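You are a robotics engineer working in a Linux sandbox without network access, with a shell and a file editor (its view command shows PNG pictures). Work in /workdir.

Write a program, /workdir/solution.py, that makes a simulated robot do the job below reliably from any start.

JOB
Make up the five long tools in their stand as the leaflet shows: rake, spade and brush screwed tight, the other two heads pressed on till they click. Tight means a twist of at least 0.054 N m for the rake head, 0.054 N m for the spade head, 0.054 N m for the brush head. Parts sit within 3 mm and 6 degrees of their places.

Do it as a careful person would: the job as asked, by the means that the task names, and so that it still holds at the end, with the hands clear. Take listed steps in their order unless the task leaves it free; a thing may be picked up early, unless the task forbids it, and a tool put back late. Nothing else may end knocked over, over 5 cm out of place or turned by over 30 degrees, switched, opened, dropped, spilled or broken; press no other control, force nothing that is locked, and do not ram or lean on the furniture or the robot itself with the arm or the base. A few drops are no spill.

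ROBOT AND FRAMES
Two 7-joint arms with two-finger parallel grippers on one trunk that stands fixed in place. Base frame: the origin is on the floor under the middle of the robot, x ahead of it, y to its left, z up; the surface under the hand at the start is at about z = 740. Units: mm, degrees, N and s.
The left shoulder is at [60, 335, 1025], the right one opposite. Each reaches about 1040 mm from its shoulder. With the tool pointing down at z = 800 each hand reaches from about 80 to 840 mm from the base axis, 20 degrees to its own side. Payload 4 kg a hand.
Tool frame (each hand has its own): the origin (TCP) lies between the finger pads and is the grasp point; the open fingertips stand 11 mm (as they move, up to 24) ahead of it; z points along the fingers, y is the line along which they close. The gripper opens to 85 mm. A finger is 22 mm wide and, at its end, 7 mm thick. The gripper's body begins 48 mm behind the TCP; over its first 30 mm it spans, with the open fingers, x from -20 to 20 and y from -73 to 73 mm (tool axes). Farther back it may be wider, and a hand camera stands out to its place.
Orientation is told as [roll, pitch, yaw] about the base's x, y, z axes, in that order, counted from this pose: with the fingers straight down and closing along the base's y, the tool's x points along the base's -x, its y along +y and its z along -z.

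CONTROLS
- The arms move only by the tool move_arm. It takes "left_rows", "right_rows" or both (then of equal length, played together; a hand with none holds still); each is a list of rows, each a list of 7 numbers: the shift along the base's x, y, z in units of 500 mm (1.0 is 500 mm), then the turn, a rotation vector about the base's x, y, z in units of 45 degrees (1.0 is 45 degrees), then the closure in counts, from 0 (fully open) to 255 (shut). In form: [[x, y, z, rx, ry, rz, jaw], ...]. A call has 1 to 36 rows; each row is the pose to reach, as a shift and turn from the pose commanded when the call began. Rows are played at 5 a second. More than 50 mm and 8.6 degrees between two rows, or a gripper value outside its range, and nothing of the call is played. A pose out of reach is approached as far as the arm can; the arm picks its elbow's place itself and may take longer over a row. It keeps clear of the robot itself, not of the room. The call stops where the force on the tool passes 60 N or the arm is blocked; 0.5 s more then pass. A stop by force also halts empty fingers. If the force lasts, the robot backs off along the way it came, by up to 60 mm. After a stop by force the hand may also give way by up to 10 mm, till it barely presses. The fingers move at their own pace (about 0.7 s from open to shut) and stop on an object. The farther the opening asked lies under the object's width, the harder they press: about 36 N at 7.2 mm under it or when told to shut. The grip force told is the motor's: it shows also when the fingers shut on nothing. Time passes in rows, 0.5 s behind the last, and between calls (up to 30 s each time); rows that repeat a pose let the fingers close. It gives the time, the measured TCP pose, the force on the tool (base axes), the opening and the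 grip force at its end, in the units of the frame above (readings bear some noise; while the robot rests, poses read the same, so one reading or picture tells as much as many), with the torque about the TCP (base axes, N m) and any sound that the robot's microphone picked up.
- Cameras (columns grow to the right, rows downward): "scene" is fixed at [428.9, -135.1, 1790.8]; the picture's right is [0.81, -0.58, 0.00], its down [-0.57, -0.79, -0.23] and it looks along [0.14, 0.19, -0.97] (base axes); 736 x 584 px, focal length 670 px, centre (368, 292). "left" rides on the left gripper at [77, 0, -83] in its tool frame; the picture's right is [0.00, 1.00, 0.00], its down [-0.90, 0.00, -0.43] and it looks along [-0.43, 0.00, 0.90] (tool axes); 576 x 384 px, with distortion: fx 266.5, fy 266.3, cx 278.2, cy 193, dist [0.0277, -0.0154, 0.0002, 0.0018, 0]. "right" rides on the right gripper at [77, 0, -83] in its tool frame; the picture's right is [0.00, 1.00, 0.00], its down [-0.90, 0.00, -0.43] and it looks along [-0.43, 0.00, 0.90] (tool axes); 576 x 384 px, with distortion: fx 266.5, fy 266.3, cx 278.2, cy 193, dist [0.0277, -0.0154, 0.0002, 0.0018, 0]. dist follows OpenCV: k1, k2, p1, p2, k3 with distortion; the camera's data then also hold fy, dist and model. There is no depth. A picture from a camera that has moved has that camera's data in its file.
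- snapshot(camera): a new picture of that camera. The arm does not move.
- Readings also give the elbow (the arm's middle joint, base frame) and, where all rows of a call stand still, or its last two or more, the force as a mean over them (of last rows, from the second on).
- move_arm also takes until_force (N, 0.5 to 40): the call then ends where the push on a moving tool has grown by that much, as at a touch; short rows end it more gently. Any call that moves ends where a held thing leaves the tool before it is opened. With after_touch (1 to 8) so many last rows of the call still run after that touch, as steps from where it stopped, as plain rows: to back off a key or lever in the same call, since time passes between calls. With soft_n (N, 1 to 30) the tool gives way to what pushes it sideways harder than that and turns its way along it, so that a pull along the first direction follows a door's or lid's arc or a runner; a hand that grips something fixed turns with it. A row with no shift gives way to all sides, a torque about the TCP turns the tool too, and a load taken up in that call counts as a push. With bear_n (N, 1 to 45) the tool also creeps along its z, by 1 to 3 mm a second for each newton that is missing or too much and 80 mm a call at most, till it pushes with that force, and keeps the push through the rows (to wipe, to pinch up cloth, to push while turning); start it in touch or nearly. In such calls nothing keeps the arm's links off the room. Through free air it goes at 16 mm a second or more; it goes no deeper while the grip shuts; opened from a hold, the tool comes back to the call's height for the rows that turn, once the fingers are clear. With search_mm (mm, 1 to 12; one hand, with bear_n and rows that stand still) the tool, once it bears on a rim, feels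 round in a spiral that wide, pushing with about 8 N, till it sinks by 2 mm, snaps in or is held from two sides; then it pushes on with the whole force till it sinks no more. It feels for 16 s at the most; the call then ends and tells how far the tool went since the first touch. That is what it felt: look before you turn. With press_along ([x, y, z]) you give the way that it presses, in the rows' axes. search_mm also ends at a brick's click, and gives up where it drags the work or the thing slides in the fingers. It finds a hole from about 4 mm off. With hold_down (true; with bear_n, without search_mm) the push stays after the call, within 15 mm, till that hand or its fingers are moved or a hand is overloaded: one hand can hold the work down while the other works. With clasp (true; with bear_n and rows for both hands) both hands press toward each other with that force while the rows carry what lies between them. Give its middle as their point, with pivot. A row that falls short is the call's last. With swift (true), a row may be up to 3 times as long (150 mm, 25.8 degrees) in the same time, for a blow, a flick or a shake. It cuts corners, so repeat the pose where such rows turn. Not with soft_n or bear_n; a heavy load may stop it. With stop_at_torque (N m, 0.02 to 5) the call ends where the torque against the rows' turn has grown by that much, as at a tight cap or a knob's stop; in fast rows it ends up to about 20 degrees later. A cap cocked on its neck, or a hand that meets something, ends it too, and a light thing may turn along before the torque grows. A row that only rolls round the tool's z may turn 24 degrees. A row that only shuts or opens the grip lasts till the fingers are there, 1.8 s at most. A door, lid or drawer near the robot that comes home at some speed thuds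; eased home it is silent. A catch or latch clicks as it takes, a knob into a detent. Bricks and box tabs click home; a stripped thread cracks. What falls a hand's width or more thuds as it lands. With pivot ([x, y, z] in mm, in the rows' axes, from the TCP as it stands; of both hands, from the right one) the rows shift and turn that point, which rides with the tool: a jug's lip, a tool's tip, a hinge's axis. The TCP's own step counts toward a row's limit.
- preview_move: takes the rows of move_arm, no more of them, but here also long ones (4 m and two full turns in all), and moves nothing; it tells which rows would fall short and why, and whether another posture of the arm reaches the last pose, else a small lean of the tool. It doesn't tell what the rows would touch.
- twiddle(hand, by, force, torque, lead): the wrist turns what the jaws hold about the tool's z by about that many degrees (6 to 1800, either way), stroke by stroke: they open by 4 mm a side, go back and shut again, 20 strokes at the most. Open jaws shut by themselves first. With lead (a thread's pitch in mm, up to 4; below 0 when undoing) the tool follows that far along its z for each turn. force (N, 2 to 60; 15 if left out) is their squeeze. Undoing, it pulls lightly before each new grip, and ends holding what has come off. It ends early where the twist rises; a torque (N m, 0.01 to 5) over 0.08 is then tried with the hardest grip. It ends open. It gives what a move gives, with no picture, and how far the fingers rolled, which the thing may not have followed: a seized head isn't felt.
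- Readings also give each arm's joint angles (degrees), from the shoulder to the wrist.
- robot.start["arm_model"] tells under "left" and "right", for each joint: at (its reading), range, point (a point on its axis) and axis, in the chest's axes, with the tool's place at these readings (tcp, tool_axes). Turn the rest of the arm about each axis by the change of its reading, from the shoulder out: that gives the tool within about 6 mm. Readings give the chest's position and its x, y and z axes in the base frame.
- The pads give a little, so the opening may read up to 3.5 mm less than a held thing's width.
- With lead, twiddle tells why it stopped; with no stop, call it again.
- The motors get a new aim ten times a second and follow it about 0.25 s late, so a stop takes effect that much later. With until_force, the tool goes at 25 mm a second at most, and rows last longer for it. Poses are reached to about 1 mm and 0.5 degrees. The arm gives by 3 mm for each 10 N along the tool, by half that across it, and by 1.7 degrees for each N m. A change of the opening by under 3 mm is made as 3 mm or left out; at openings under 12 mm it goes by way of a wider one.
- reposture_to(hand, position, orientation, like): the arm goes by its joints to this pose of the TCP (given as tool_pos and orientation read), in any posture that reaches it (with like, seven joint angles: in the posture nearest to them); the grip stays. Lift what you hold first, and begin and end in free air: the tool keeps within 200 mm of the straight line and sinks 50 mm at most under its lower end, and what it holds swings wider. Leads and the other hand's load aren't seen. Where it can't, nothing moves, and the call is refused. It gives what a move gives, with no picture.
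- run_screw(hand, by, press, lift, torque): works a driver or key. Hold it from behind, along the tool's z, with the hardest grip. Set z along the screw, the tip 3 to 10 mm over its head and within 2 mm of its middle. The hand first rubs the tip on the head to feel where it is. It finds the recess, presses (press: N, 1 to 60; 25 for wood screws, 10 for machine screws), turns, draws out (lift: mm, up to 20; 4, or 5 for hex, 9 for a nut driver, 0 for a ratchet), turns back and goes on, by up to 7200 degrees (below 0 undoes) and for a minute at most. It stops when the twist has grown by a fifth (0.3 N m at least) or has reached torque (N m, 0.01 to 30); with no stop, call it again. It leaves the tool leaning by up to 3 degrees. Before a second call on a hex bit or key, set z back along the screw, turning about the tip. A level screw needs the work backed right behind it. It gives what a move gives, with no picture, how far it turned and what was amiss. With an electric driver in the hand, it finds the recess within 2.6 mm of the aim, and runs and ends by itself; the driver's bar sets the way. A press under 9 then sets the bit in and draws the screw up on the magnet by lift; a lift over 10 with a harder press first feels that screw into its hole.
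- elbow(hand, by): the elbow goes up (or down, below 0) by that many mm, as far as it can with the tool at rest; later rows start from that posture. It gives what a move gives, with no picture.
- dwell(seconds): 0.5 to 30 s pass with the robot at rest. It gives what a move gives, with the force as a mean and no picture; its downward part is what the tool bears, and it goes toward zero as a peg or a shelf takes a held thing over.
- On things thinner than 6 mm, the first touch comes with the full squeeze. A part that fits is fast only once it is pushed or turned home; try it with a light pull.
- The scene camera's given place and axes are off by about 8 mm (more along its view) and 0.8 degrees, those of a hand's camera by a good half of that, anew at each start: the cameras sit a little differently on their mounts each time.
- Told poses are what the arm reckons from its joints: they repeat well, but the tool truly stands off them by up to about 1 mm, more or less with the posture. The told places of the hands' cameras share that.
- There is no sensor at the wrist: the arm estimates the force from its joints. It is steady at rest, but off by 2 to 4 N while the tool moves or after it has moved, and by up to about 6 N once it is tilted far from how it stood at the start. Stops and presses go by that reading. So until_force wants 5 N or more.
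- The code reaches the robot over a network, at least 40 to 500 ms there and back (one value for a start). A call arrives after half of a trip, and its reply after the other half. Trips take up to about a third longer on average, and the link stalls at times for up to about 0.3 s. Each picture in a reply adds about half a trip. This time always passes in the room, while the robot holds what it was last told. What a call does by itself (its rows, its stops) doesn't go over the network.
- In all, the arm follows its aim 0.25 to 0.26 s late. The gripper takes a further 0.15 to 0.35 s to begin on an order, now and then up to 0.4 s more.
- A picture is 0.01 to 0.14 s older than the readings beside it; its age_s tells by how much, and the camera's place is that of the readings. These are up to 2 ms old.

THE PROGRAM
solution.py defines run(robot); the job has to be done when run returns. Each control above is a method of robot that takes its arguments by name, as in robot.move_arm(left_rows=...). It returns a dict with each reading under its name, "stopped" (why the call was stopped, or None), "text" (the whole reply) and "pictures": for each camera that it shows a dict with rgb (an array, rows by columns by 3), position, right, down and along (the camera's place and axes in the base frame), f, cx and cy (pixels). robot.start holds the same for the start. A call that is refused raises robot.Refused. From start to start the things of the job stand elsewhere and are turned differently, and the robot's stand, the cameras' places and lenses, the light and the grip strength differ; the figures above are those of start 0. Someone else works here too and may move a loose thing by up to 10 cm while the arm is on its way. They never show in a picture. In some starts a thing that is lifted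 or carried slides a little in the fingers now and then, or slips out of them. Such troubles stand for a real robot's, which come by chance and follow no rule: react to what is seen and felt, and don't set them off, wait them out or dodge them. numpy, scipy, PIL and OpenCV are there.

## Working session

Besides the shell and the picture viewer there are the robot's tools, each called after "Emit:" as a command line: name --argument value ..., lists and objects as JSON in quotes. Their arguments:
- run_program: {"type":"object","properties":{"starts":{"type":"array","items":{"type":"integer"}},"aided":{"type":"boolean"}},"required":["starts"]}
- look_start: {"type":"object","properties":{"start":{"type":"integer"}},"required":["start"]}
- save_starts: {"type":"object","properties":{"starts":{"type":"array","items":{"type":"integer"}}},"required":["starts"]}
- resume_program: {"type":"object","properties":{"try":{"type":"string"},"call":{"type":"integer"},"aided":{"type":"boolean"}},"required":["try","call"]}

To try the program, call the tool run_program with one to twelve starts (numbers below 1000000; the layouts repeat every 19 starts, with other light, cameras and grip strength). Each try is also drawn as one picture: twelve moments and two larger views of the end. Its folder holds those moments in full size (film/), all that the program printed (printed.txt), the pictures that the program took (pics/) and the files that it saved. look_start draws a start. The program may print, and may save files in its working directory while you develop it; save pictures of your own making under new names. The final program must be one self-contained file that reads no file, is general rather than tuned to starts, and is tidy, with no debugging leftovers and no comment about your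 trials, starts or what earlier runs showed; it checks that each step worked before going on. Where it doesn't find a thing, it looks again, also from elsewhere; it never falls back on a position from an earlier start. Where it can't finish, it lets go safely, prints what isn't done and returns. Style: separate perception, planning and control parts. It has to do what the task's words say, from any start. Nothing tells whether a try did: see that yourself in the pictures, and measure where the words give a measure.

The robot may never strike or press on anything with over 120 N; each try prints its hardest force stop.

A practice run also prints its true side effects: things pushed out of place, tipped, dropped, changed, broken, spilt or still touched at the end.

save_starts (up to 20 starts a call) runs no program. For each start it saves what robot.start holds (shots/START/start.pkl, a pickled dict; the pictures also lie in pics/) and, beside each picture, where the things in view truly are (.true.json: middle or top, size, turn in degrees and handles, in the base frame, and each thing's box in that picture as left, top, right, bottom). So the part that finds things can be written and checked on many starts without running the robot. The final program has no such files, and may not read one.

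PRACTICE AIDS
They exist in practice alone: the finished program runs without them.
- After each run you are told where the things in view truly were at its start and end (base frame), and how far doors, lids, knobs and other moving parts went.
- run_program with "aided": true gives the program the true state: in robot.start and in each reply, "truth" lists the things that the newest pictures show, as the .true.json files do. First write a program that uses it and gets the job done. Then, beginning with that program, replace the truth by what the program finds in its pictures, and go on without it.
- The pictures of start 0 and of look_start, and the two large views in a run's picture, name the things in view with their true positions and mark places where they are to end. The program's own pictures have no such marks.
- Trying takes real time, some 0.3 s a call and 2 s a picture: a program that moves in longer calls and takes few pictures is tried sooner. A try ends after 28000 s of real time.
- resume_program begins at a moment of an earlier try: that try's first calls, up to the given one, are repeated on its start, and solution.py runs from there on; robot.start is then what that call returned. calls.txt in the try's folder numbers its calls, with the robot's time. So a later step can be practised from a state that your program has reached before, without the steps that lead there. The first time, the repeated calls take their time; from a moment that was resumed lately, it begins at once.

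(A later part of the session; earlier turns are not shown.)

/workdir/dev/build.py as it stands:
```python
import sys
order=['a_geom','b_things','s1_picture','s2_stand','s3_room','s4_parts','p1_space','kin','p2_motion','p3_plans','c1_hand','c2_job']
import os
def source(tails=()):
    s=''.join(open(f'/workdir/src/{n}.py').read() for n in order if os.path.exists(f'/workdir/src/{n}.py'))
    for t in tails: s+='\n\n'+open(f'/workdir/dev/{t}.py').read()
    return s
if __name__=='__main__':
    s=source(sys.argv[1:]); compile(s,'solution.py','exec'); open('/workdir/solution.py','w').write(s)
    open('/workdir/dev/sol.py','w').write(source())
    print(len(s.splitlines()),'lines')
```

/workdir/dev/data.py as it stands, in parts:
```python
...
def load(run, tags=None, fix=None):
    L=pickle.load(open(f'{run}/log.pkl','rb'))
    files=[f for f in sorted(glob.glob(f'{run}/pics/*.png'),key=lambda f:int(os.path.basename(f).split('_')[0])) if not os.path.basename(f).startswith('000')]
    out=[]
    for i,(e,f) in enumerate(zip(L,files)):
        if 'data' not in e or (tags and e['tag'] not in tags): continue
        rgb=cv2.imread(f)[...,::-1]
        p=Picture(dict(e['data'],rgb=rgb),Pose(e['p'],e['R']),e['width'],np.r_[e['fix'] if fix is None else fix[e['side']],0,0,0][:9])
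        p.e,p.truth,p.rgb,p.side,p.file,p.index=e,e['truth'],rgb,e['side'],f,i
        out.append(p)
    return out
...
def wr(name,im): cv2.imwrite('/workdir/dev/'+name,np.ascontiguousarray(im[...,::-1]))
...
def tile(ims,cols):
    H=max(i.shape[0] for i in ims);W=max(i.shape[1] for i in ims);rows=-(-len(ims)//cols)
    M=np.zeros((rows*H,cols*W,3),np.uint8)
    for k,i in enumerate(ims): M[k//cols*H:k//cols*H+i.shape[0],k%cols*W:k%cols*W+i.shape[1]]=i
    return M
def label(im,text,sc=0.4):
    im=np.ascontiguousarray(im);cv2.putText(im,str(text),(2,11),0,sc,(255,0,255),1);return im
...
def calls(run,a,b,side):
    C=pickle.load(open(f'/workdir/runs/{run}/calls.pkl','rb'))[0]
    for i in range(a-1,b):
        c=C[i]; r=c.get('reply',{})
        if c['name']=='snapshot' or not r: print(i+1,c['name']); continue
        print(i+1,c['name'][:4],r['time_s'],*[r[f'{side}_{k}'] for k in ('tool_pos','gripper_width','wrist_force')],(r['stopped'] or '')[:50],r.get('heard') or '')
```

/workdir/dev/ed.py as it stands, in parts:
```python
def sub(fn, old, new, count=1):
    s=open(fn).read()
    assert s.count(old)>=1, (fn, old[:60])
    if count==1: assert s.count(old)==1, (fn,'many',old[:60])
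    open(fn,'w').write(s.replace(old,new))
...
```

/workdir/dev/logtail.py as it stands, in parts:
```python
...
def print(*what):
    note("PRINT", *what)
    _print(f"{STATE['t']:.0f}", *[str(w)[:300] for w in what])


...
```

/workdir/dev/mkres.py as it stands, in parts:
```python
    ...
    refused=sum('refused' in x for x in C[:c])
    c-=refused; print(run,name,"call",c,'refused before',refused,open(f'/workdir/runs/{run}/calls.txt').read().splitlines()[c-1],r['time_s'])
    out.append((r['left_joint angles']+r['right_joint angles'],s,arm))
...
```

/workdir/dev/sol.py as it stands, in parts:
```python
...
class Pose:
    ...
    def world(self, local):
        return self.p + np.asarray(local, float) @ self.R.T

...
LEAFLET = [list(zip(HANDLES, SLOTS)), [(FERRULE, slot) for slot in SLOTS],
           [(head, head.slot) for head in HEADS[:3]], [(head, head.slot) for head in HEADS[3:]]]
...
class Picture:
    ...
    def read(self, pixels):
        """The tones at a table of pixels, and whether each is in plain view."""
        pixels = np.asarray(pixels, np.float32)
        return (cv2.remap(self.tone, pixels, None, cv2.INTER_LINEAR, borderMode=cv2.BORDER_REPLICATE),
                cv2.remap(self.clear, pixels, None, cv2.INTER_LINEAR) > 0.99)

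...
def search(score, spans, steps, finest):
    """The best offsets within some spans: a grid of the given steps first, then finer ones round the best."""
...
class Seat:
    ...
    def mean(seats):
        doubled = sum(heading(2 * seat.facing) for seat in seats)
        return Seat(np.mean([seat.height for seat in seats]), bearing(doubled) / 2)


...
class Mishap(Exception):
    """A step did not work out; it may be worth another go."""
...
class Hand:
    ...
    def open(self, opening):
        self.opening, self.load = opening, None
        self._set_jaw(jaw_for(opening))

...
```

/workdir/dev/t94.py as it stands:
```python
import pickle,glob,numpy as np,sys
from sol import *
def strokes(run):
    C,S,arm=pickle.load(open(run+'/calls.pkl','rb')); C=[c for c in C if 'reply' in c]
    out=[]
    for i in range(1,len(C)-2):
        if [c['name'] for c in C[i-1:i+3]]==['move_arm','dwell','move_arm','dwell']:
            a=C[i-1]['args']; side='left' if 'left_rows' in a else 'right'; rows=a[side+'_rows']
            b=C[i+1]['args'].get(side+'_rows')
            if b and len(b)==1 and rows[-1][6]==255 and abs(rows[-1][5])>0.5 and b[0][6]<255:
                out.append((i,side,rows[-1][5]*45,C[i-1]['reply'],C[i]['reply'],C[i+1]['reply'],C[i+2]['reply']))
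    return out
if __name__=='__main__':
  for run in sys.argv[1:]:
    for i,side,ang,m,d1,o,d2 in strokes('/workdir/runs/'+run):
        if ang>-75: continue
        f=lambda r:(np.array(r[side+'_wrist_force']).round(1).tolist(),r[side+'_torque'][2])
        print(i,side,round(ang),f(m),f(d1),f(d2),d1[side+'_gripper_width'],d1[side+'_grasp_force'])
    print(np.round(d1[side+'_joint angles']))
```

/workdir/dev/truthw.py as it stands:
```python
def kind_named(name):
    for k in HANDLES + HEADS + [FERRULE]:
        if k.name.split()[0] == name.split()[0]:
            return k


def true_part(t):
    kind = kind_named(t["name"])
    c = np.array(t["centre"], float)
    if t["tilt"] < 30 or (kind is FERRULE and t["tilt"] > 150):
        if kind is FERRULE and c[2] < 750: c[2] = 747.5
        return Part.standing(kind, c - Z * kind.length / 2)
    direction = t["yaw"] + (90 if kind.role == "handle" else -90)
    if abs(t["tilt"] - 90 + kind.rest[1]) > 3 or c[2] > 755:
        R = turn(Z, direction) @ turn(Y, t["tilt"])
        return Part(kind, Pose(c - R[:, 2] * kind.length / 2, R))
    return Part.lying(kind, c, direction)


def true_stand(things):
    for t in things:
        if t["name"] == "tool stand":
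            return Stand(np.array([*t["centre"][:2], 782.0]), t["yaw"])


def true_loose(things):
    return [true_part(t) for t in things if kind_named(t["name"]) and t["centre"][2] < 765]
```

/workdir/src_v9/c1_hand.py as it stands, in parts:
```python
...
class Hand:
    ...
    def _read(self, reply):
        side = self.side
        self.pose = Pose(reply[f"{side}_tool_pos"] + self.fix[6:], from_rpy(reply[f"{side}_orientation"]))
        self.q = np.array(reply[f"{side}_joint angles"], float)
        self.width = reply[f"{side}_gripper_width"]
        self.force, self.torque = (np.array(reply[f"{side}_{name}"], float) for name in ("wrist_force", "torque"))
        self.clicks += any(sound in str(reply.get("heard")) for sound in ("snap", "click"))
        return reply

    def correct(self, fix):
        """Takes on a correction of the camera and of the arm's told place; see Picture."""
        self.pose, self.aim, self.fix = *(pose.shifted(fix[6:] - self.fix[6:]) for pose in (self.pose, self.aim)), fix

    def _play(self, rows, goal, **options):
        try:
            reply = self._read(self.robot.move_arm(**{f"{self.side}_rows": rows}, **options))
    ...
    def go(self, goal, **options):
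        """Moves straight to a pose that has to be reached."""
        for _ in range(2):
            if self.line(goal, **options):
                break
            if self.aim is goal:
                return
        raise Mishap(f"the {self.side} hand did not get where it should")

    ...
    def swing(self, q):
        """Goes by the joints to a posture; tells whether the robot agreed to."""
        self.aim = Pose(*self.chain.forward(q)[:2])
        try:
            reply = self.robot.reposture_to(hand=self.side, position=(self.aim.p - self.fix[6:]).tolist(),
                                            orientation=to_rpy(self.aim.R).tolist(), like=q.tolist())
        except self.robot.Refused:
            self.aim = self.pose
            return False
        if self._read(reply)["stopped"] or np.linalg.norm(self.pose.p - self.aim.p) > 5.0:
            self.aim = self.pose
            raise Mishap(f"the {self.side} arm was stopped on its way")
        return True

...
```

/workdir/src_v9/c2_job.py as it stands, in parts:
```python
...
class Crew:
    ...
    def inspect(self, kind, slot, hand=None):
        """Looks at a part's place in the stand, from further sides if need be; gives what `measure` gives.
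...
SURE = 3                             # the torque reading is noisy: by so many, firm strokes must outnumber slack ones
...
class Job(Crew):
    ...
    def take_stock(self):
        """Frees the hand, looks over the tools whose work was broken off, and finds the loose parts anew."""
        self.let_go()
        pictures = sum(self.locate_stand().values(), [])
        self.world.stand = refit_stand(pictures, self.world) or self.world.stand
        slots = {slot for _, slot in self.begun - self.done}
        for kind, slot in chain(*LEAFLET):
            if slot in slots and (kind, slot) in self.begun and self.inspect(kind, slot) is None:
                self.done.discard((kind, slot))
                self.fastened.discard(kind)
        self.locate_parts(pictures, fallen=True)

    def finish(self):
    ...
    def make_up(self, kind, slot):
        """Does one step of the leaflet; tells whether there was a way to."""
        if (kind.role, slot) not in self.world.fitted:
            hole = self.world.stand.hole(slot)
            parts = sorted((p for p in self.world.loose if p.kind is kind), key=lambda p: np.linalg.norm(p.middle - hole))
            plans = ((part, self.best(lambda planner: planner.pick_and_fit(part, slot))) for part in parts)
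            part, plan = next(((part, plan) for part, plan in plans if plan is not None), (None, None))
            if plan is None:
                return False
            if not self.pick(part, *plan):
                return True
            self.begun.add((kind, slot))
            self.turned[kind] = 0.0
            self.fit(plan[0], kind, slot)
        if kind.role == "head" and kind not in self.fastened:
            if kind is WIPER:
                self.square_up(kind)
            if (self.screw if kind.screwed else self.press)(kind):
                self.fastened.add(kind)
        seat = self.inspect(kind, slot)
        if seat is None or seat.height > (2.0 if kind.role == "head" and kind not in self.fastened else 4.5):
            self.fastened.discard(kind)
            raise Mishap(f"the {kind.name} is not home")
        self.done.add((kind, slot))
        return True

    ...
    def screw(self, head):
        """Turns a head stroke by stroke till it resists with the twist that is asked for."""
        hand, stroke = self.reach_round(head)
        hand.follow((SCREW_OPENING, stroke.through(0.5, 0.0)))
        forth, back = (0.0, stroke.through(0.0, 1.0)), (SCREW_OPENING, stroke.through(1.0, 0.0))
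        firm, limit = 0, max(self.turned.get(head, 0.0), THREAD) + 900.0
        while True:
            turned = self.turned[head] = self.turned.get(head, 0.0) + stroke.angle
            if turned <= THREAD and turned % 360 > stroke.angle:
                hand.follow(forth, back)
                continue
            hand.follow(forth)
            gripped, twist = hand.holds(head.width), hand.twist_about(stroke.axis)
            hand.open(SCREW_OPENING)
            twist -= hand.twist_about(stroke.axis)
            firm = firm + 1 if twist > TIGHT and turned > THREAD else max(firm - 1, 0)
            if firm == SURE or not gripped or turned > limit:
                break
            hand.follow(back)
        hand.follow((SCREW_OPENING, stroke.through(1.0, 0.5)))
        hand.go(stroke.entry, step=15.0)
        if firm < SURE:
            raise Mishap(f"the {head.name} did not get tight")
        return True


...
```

```bash
cd /workdir/dev; cat > t96.py <<'E'
import glob,re,numpy as np,collections
B=collections.defaultdict(list);A=collections.defaultdict(list);TB=collections.defaultdict(list)
for run in sorted(glob.glob('/workdir/runs/04[3478]*')+glob.glob('/workdir/runs/050*')):
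    kind=None;phase=None;cur=[]
    def flush():
        global cur
        if cur and phase=='after': A[kind].append(np.mean(cur))
        cur=[]
    for l in open(run+'/trace.txt'):
        m=re.search(r'\] make_up (\w+)',l)
        if m: flush(); kind=m.group(1);phase=None
        if '] take_stock' in l: flush(); phase=None
        if '] screw' in l: phase='before'
        if '] twist' in l: phase='after'
        m=re.search(r'refit_seated q (\S+) h (\S+) f \S+ true err \[(.*?)\]',l)
        if m and phase and float(m.group(1))>0.3:
            if phase=='before': B[kind].append(float(m.group(2))); TB[kind].append(-float(m.group(3).split()[2]))
            else: cur.append(float(m.group(2)))
for k in A: print(k,len(A[k]),'before',np.percentile(B[k],[0,5,50,95,100]).round(1),'true',np.percentile(TB[k],[0,5,50,95,100]).round(1),'after',np.percentile(A[k],[0,5,50,95,100]).round(1))
E
python t96.py
```

```text
rake 50 before [-0.1  2.3  2.9  3.4  3.7] true [0.1 2.4 2.9 3.3 3.3] after [-0.2 -0.1  0.1  0.5  1. ]
spade 50 before [1.2 2.2 2.6 3.3 7.8] true [2.  2.5 3.  3.4 3.6] after [-0.4 -0.1  0.2  0.4  0.6]
brush 50 before [2.  2.2 3.2 3.8 4.1] true [2.5 2.7 3.  3.3 3.4] after [-0.6 -0.3  0.5  1.   1.2]
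```

```bash
cd /workdir/dev; cat > t97.py <<'E'
from t94 import *
import re,collections
D=collections.defaultdict(list)
for run in sorted(glob.glob('/workdir/runs/04[3478]*')+glob.glob('/workdir/runs/050*')):
    tw=[(l.split()[-3],float(l.split()[-2]),float(l.split()[-1])) for l in open(run+'/trace.txt') if '] twist' in l]
    st=strokes(run)
    if len(st)!=len(tw): continue
    for (k,turned,t),(i,side,ang,m,d1,o,d2) in zip(tw,st):
        dF=np.linalg.norm(np.subtract(d1[side+'_wrist_force'],d2[side+'_wrist_force']))
        dq=np.abs(np.subtract(d1[side+'_joint angles'],d2[side+'_joint angles'])).max()
        relax=m[side+'_torque'][2]-d1[side+'_torque'][2]
        ph='after' if turned>1500 else 'before' if turned<1400 else None
        D[(ph,'80' if ang<-75 else 'short')].append((t,dF,dq,relax,d1[side+'_torque'][2],d1[side+'_grasp_force']))
for k,v in sorted(D.items(),key=str):
    if not k[0]: continue
    v=np.array(v); q=v[v[:,1]<0.7]
    print(k,len(v),'twist',np.percentile(v[:,0],[10,25,50,75,90]).round(3),'mean',v[:,0].mean().round(3),'| quiet',len(q),np.percentile(q[:,0],[10,25,50,75,90]).round(3),'relax',v[:,3].mean().round(3),'abs',v[:,4].mean().round(3),'grip',np.percentile(v[:,5],[0,50,100]))
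E
python t97.py; sed -e "s/'\] screw' in l/'] press' in l/; s/if '\] twist' in l: phase='after'/if 'sink ->' in l and phase: phase='after'/" t96.py > t98.py; python t98.py
```

```text
('after', '80') 92 twist [-0.004  0.049  0.104  0.199  0.284] mean 0.123 | quiet 21 [-0.004  0.051  0.075  0.148  0.246] relax 0.008 abs 0.155 grip [20.1 35.6 45.2]
('after', 'short') 462 twist [0.002 0.069 0.147 0.229 0.333] mean 0.154 | quiet 44 [0.037 0.073 0.104 0.158 0.174] relax 0.007 abs 0.237 grip [20.4  35.25 45.4 ]
('before', '80') 95 twist [-0.028 -0.01   0.001  0.016  0.084] mean 0.012 | quiet 79 [-0.017 -0.008  0.001  0.01   0.029] relax 0.002 abs 0.056 grip [20.  35.7 45.3]
('before', 'short') 596 twist [-0.027 -0.008  0.006  0.021  0.066] mean 0.012 | quiet 429 [-0.02  -0.007  0.005  0.013  0.029] relax -0.0 abs 0.132 grip [20.5  35.75 45.3 ]
tamper 47 before [-0.9 -0.8  3.2  4.1  4.2] true [-0.3 -0.2  3.6  4.2  4.4] after [-1.4 -1.  -0.5  1.   1.2]
wiper 2 before [-0.6 -0.4  0.2  4.5  5. ] true [-0.3 -0.2  0.3  4.4  4.6] after [-0.7 -0.7 -0.6 -0.5 -0.4]
```

```bash
cd /workdir/dev; cat >> t97.py <<'E'
v=np.array(D[('after','80')]+D[('after','short')])
for a,b in ((18,24),(24,28),(28,33),(33,38),(38,42),(42,50)):
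    w=v[(v[:,5]>=a)&(v[:,5]<b)]
    if len(w): print(a,b,len(w),'mean',w[:,0].mean().round(3),'+-',(w[:,0].std()/len(w)**.5).round(3),np.percentile(w[:,0],[25,50,75]).round(3), 'p>0.054',(w[:,0]>0.054).mean().round(2))
E
python t97.py | tail -6; python - <<'E'
import pickle
C,S,arm=pickle.load(open('/workdir/runs/050_start411/calls.pkl','rb'))
print(max(c['reply']['left_grasp_force'] for c in C if 'reply' in c),max(c['reply']['right_grasp_force'] for c in C if 'reply' in c))
E
```

```text
18 24 49 mean 0.128 +- 0.019 [0.049 0.138 0.196] p>0.054 0.73
24 28 107 mean 0.141 +- 0.012 [0.047 0.123 0.206] p>0.054 0.71
28 33 82 mean 0.164 +- 0.014 [0.095 0.147 0.234] p>0.054 0.82
33 38 134 mean 0.141 +- 0.013 [0.064 0.121 0.216] p>0.054 0.78
38 42 130 mean 0.158 +- 0.013 [0.072 0.149 0.246] p>0.054 0.8
42 50 52 mean 0.162 +- 0.016 [0.056 0.17  0.256] p>0.054 0.75Traceback (most recent call last):
  File "<stdin>", line 3, in <module>
  File "<stdin>", line 3, in <genexpr>
KeyError: 'left_grasp_force'
```

```bash
cd /workdir/dev; cat > t98.py <<'E'
import glob,re,numpy as np,collections
A=collections.defaultdict(list)
for run in sorted(glob.glob('/workdir/runs/04[13478]*')+glob.glob('/workdir/runs/050*')):
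    T=open(run+'/trace.txt').read()
    for blk in re.split(r'\] (?=make_up|finish|take_stock)',T):
        if blk.startswith('make_up') and '] press' in blk:
            k=blk.split()[1]; tail=blk[blk.rfind('sink ->'):]
            h=[(float(b),-float(c.split()[2])) for a,b,c in re.findall(r'refit_seated q (\S+) h (\S+) f \S+ true err \[(.*?)\]',tail) if float(a)>0.3]
            if h: A[k].append(np.mean(h,0))
for k in A: v=np.array(A[k]); print(k,len(v),np.percentile(v[:,0],[0,5,50,95,100]).round(1),np.percentile(v[:,1],[0,50,100]).round(1))
E
python t98.py
```

```text
tamper 55 [-1.4 -1.  -0.4  1.   1.2] [-0.7  0.   0.5]
wiper 54 [-0.7 -0.6 -0.3  1.2  1.4] [-0.2  0.1  0.5]
```

```bash
cd /workdir/src; PYTHONPATH=../dev python - <<'E'
from ed import *
sub('c2_job.py','''        slots = {slot for _, slot in self.begun - self.done}
        for kind, slot in chain(*LEAFLET):
            if slot in slots and (kind, slot) in self.begun and self.inspect(kind, slot) is None:
                self.done.discard((kind, slot))
                self.fastened.discard(kind)
''','''        slots = {slot for _, slot in self.begun - self.done}
        for kind, slot in chain(*reversed(LEAFLET)):
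            shown_by_ferrule = kind.role == "handle" and ("ferrule", slot) in self.world.fitted
            if slot in slots and (kind, slot) in self.begun and not shown_by_ferrule and self.inspect(kind, slot) is None:
                self.done.discard((kind, slot))
                self.fastened.discard(kind)
''')
sub('c2_job.py','''        """Turns a head stroke by stroke till it resists with the twist that is asked for."""''',
'''        """Turns a head stroke by stroke with the hardest grip, till it resists with the twist that is asked for or has
        had far more turns than its thread is long. Tells whether the twist was felt."""''')
sub('c2_job.py','''        if firm < SURE:
            raise Mishap(f"the {head.name} did not get tight")
        return True
''','''        if not gripped:
            raise Mishap(f"the fingers have lost the {head.name}")
        return firm == SURE
''')
sub('c2_job.py','''        seat = self.inspect(kind, slot)
        if seat is None or seat.height > (2.0 if kind.role == "head" and kind not in self.fastened else 4.5):''',
'''        seat, doubtful = self.inspect(kind, slot), kind.role == "head" and kind not in self.fastened
        if seat is None or seat.height > (2.0 if doubtful else 4.5):''')
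E
cd /workdir/runs; grep -h -B3 "stopped on its way\|did not get where" 04[478]*/trace.txt | grep -v "^--" | sed -e 's/  */ /g' | cut -c1-200 | grep -i "stopped\|where" | head -30
```

```text
[1549s c803 p79] STOPPED reposture_to stopped (right hand): the held thing left the tool; the commanded pose is now the measured one
[1549s c803 p79] PRINT Setback: the right arm was stopped on its way.
[344s c194 p27] STOPPED reposture_to stopped (right hand): the held thing left the tool; the commanded pose is now the measured one
[344s c194 p27] PRINT Setback: the right arm was stopped on its way.
[437s c260 p33] STOPPED reposture_to stopped (left hand): the held thing left the tool; the commanded pose is now the measured one
[437s c260 p33] PRINT Setback: the left arm was stopped on its way.
[698s c432 p59] STOPPED reposture_to stopped (left hand): the held thing left the tool; the commanded pose is now the measured one
[698s c432 p59] PRINT Setback: the left arm was stopped on its way.
[352s c214 p30] STOPPED reposture_to stopped (right hand): the held thing left the tool; the commanded pose is now the measured one
[352s c214 p30] PRINT Setback: the right arm was stopped on its way.
[1502s c780 p82] STOPPED move_arm stopped in row 3 (right hand): the held thing left the tool; the commanded pose is now the measured one
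[1502s c780 p82] PRINT Setback: the right hand did not get where it should.
[650s c402 p59] STOPPED reposture_to stopped (right hand): the held thing left the tool; the commanded pose is now the measured one
[650s c402 p59] PRINT Setback: the right arm was stopped on its way.
[624s c393 p53] STOPPED reposture_to stopped (left hand): the held thing left the tool; the commanded pose is now the measured one
[624s c393 p53] PRINT Setback: the left arm was stopped on its way.
[1719s c820 p81] STOPPED reposture_to stopped (left hand): the held thing left the tool; the commanded pose is now the measured one
[1719s c820 p81] PRINT Setback: the left arm was stopped on its way.
[1459s c748 p74] STOPPED move_arm stopped in row 4 (right hand): the held thing left the tool; the commanded pose is now the measured one
[1459s c748 p74] PRINT Setback: the right hand did not get where it should.
[1798s c910 p102] STOPPED reposture_to stopped (right hand): the held thing left the tool; the commanded pose is now the measured one
[1798s c910 p102] PRINT Setback: the right arm was stopped on its way.
[1997s c1032 p128] STOPPED reposture_to stopped (right hand): the held thing left the tool; the commanded pose is now the measured one
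[1997s c1032 p128] PRINT Setback: the right arm was stopped on its way.
[447s c272 p38] STOPPED reposture_to stopped (left hand): the held thing left the tool; the commanded pose is now the measured one
[447s c272 p38] PRINT Setback: the left arm was stopped on its way.
[606s c378 p57] STOPPED reposture_to stopped (right hand): the held thing left the tool; the commanded pose is now the measured one
[606s c378 p57] PRINT Setback: the right arm was stopped on its way.
[674s c422 p67] STOPPED move_arm stopped in row 4 (left hand): the held thing left the tool; the commanded pose is now the measured one
[674s c422 p67] PRINT Setback: the left hand did not get where it should.
```

```bash
cd /workdir/src; PYTHONPATH=../dev python - <<'E'
from ed import *
sub('c1_hand.py','''        self.clicks += any(sound in str(reply.get("heard")) for sound in ("snap", "click"))
        return reply
''','''        self.clicks += any(sound in str(reply.get("heard")) for sound in ("snap", "click"))
        self.dropped = self.load is not None and "left the tool" in str(reply.get("stopped"))
        return reply

    def _astray(self):
        """The mishap of a move that has ended short of its goal."""
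        return Mishap(f"the {self.load.kind.name} has slipped out" if self.dropped
                      else f"the {self.side} hand did not get where it should")
''')
s=open('c1_hand.py').read()
s=s.replace('''raise Mishap(f"the {self.side} hand did not get where it should")''','raise self._astray()').replace('''raise Mishap(f"the {self.side} arm was stopped on its way")''','raise self._astray()')
open('c1_hand.py','w').write(s)
E
grep -n "_astray" c1_hand.py; cd /workdir/runs; for r in 04[34789]_* 050_*; do sed 's/^[0-9]* //' $r/printed.txt | grep Setback | sort | uniq -c | awk -v r=$r '$1>1{print r,$0}'; done; cat 04[34789]_*/printed.txt | sed 's/^[0-9]* //' | grep Setback | sort | uniq -c | sort -rn | head -12
```

```text
43:    def _astray(self):
75:        raise self._astray()
86:            raise self._astray()
142:            raise self._astray()
043_start202       2 Setback: the fingers did not get the wiper as they should.
044_start216       5 Setback: the tamper did not go in.
044_start216       2 Setback: the tamper has tipped in the fingers.
044_start219       2 Setback: the left arm was stopped on its way.
044_start220       2 Setback: the red handle cannot be fitted as it is held.
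044_start222       2 Setback: the spade has tipped in the fingers.
044_start222       4 Setback: the wiper is nowhere to be seen.
048_start321       2 Setback: the right arm was stopped on its way.
049_start403       2 Setback: the right arm was stopped on its way.
049_start406       2 Setback: the brush has tipped in the fingers.
049_start411       2 Setback: the red handle is not home.
     10 Setback: the right arm was stopped on its way.
      6 Setback: the fingers did not get the wiper as they should.
      6 Setback: the fingers did not get the ferrule as they should.
      5 Setback: the tamper did not go in.
      5 Setback: the rake did not get tight.
      5 Setback: the left arm was stopped on its way.
      4 Setback: the wiper is nowhere to be seen.
      4 Setback: the tamper has tipped in the fingers.
      4 Setback: the brush has tipped in the fingers.
      3 Setback: the red handle cannot be fitted as it is held.
      2 Setback: the spade has tipped in the fingers.
      2 Setback: the right hand did not get where it should.
```

```bash
cd /workdir/dev; python build.py; python mock.py 0 12; cat > t95.py <<'E'
from data import *
import re
run='/workdir/runs/'+sys.argv[1]
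files=[f for f in sorted(glob.glob(run+'/pics/*.png'),key=lambda f:int(os.path.basename(f).split('_')[0])) if not os.path.basename(f).startswith('000')]
calls=[int(l.split()[0]) for l in open(run+'/calls.txt') if 'snapshot' in l]
if len(sys.argv)==2:
    print(''.join(f'[{calls.index(int(l.split()[0]))}]' if 'snapshot' in l else l.split()[3][0] for l in open(run+'/calls.txt')))
else:
    ims=[label(cv2.imread(files[int(c)])[...,::-1].copy(),str(c)) for c in sys.argv[3].split(',')]
    wr('a.png',tile(ims,int(sys.argv[2])))
E
python t95.py 049_start406 | tail -c 620
```

```text
2320 lines
12 15 sim 1262 cpu 14 wip:l25B DOWN rak:l scr:l80 spa:r scr:r55 bru:r scr:r55 tam:r wip:l OK
mdmdmmrrmd[57]rrrd[58]mrrrrrd[59]mmmmmmmd[60]rrd[61]mmmmmmd[62]mdmmrrmd[63]mmmmmdmdmmmmmmmdmdmmmmmmmmdmdmmmmmmmdmdmmmmmmmmdmdmmdmdmmdmdmmrrmd[64]rrrd[65]mrrd[66]mmmmmmd[67]rrmmmrmd[68]rd[69]rrd[70]rrrrd[71]rd[72]rd[73]rrd[74]d[75]d[76]rrd[77]mrrrrrd[78]mmmmmd[79]rrrmmmrrrmd[80]rd[81]rrd[82]rrrrd[83]rd[84]rd[85]rrd[86]d[87]d[88]rrd[89]mrrrrrd[90]mmmmmd[91]rrd[92]mmmmd[93]mdmmrmd[94]rmmmmmdmdmmmmmmmdmdmmmmmmmmdmdmmmmmmmdmdmmmmmmmmdmdmmdmdmmdmdmmrmd[95]mrrrd[96]mmmmmmmmd[97]rrrd[98]mmmmd[99]mdmmrmd[100]mmmmmmrmd[101]mrrrd[102]mmmmmd[103]rrrd[104]mmmmd[105]mdmmrrmd[106]rrrd[107]rrrrd[108]mmmmmmrrmd[109]rrrd[110]rrrr
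```

```bash
cd /workdir/dev; python t95.py 049_start406 3 66,67,78,79,90,91
```

```text
(no output)
```

View /workdir/dev/a.png

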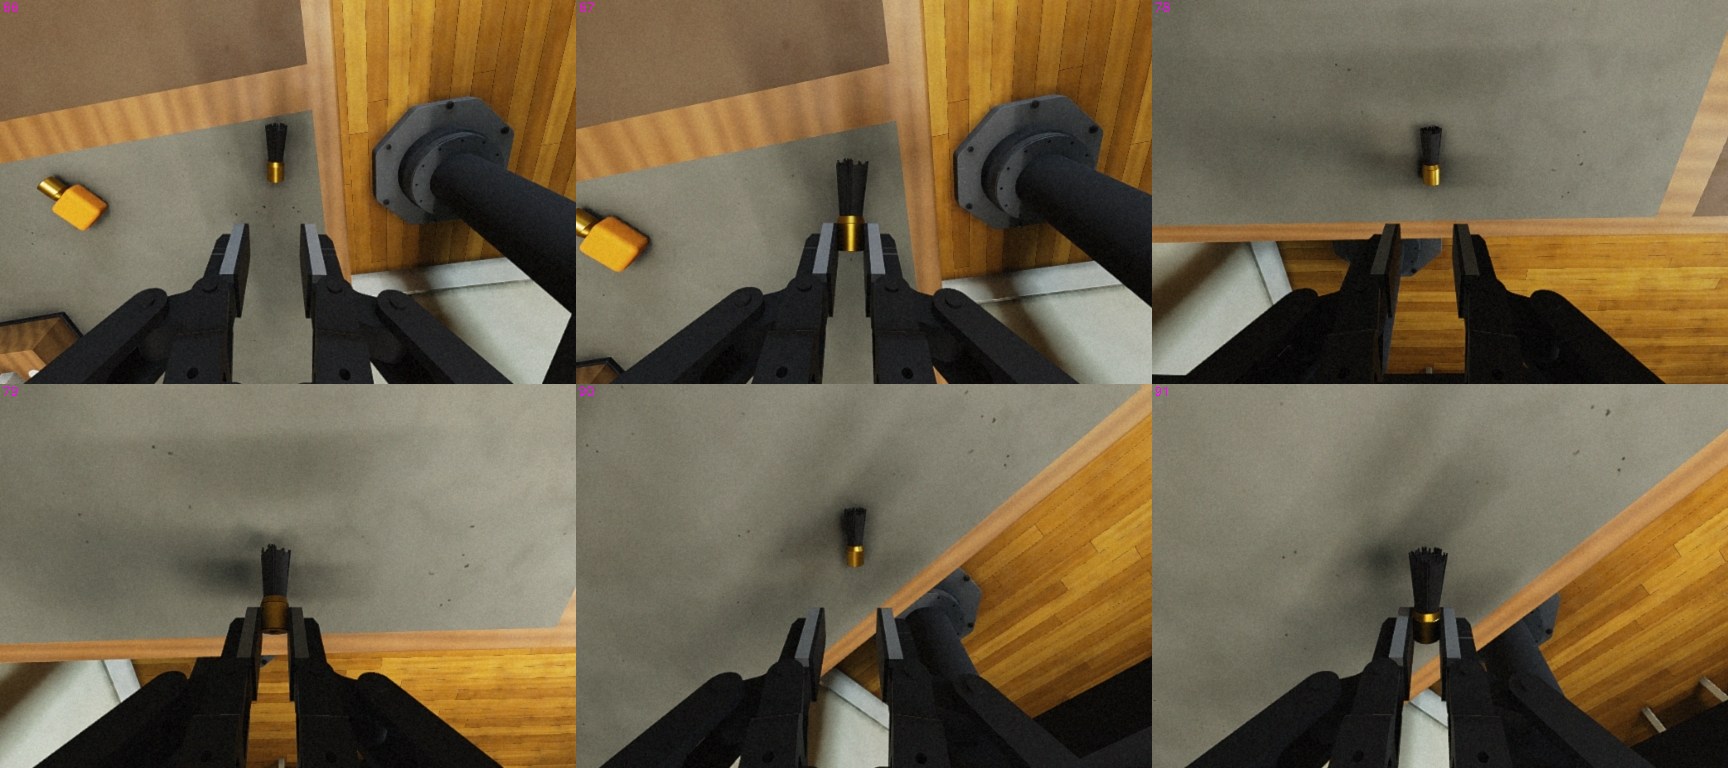

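```bash
cd /workdir/dev; python build.py; cp ../solution.py final_candidate2.py; md5sum ../solution.py; grep -c "pickle\|Spy" ../solution.py
```

```text
2320 lines
f3565fd1ed8d6a502ebdb5eb3001161f  ../solution.py
0
```

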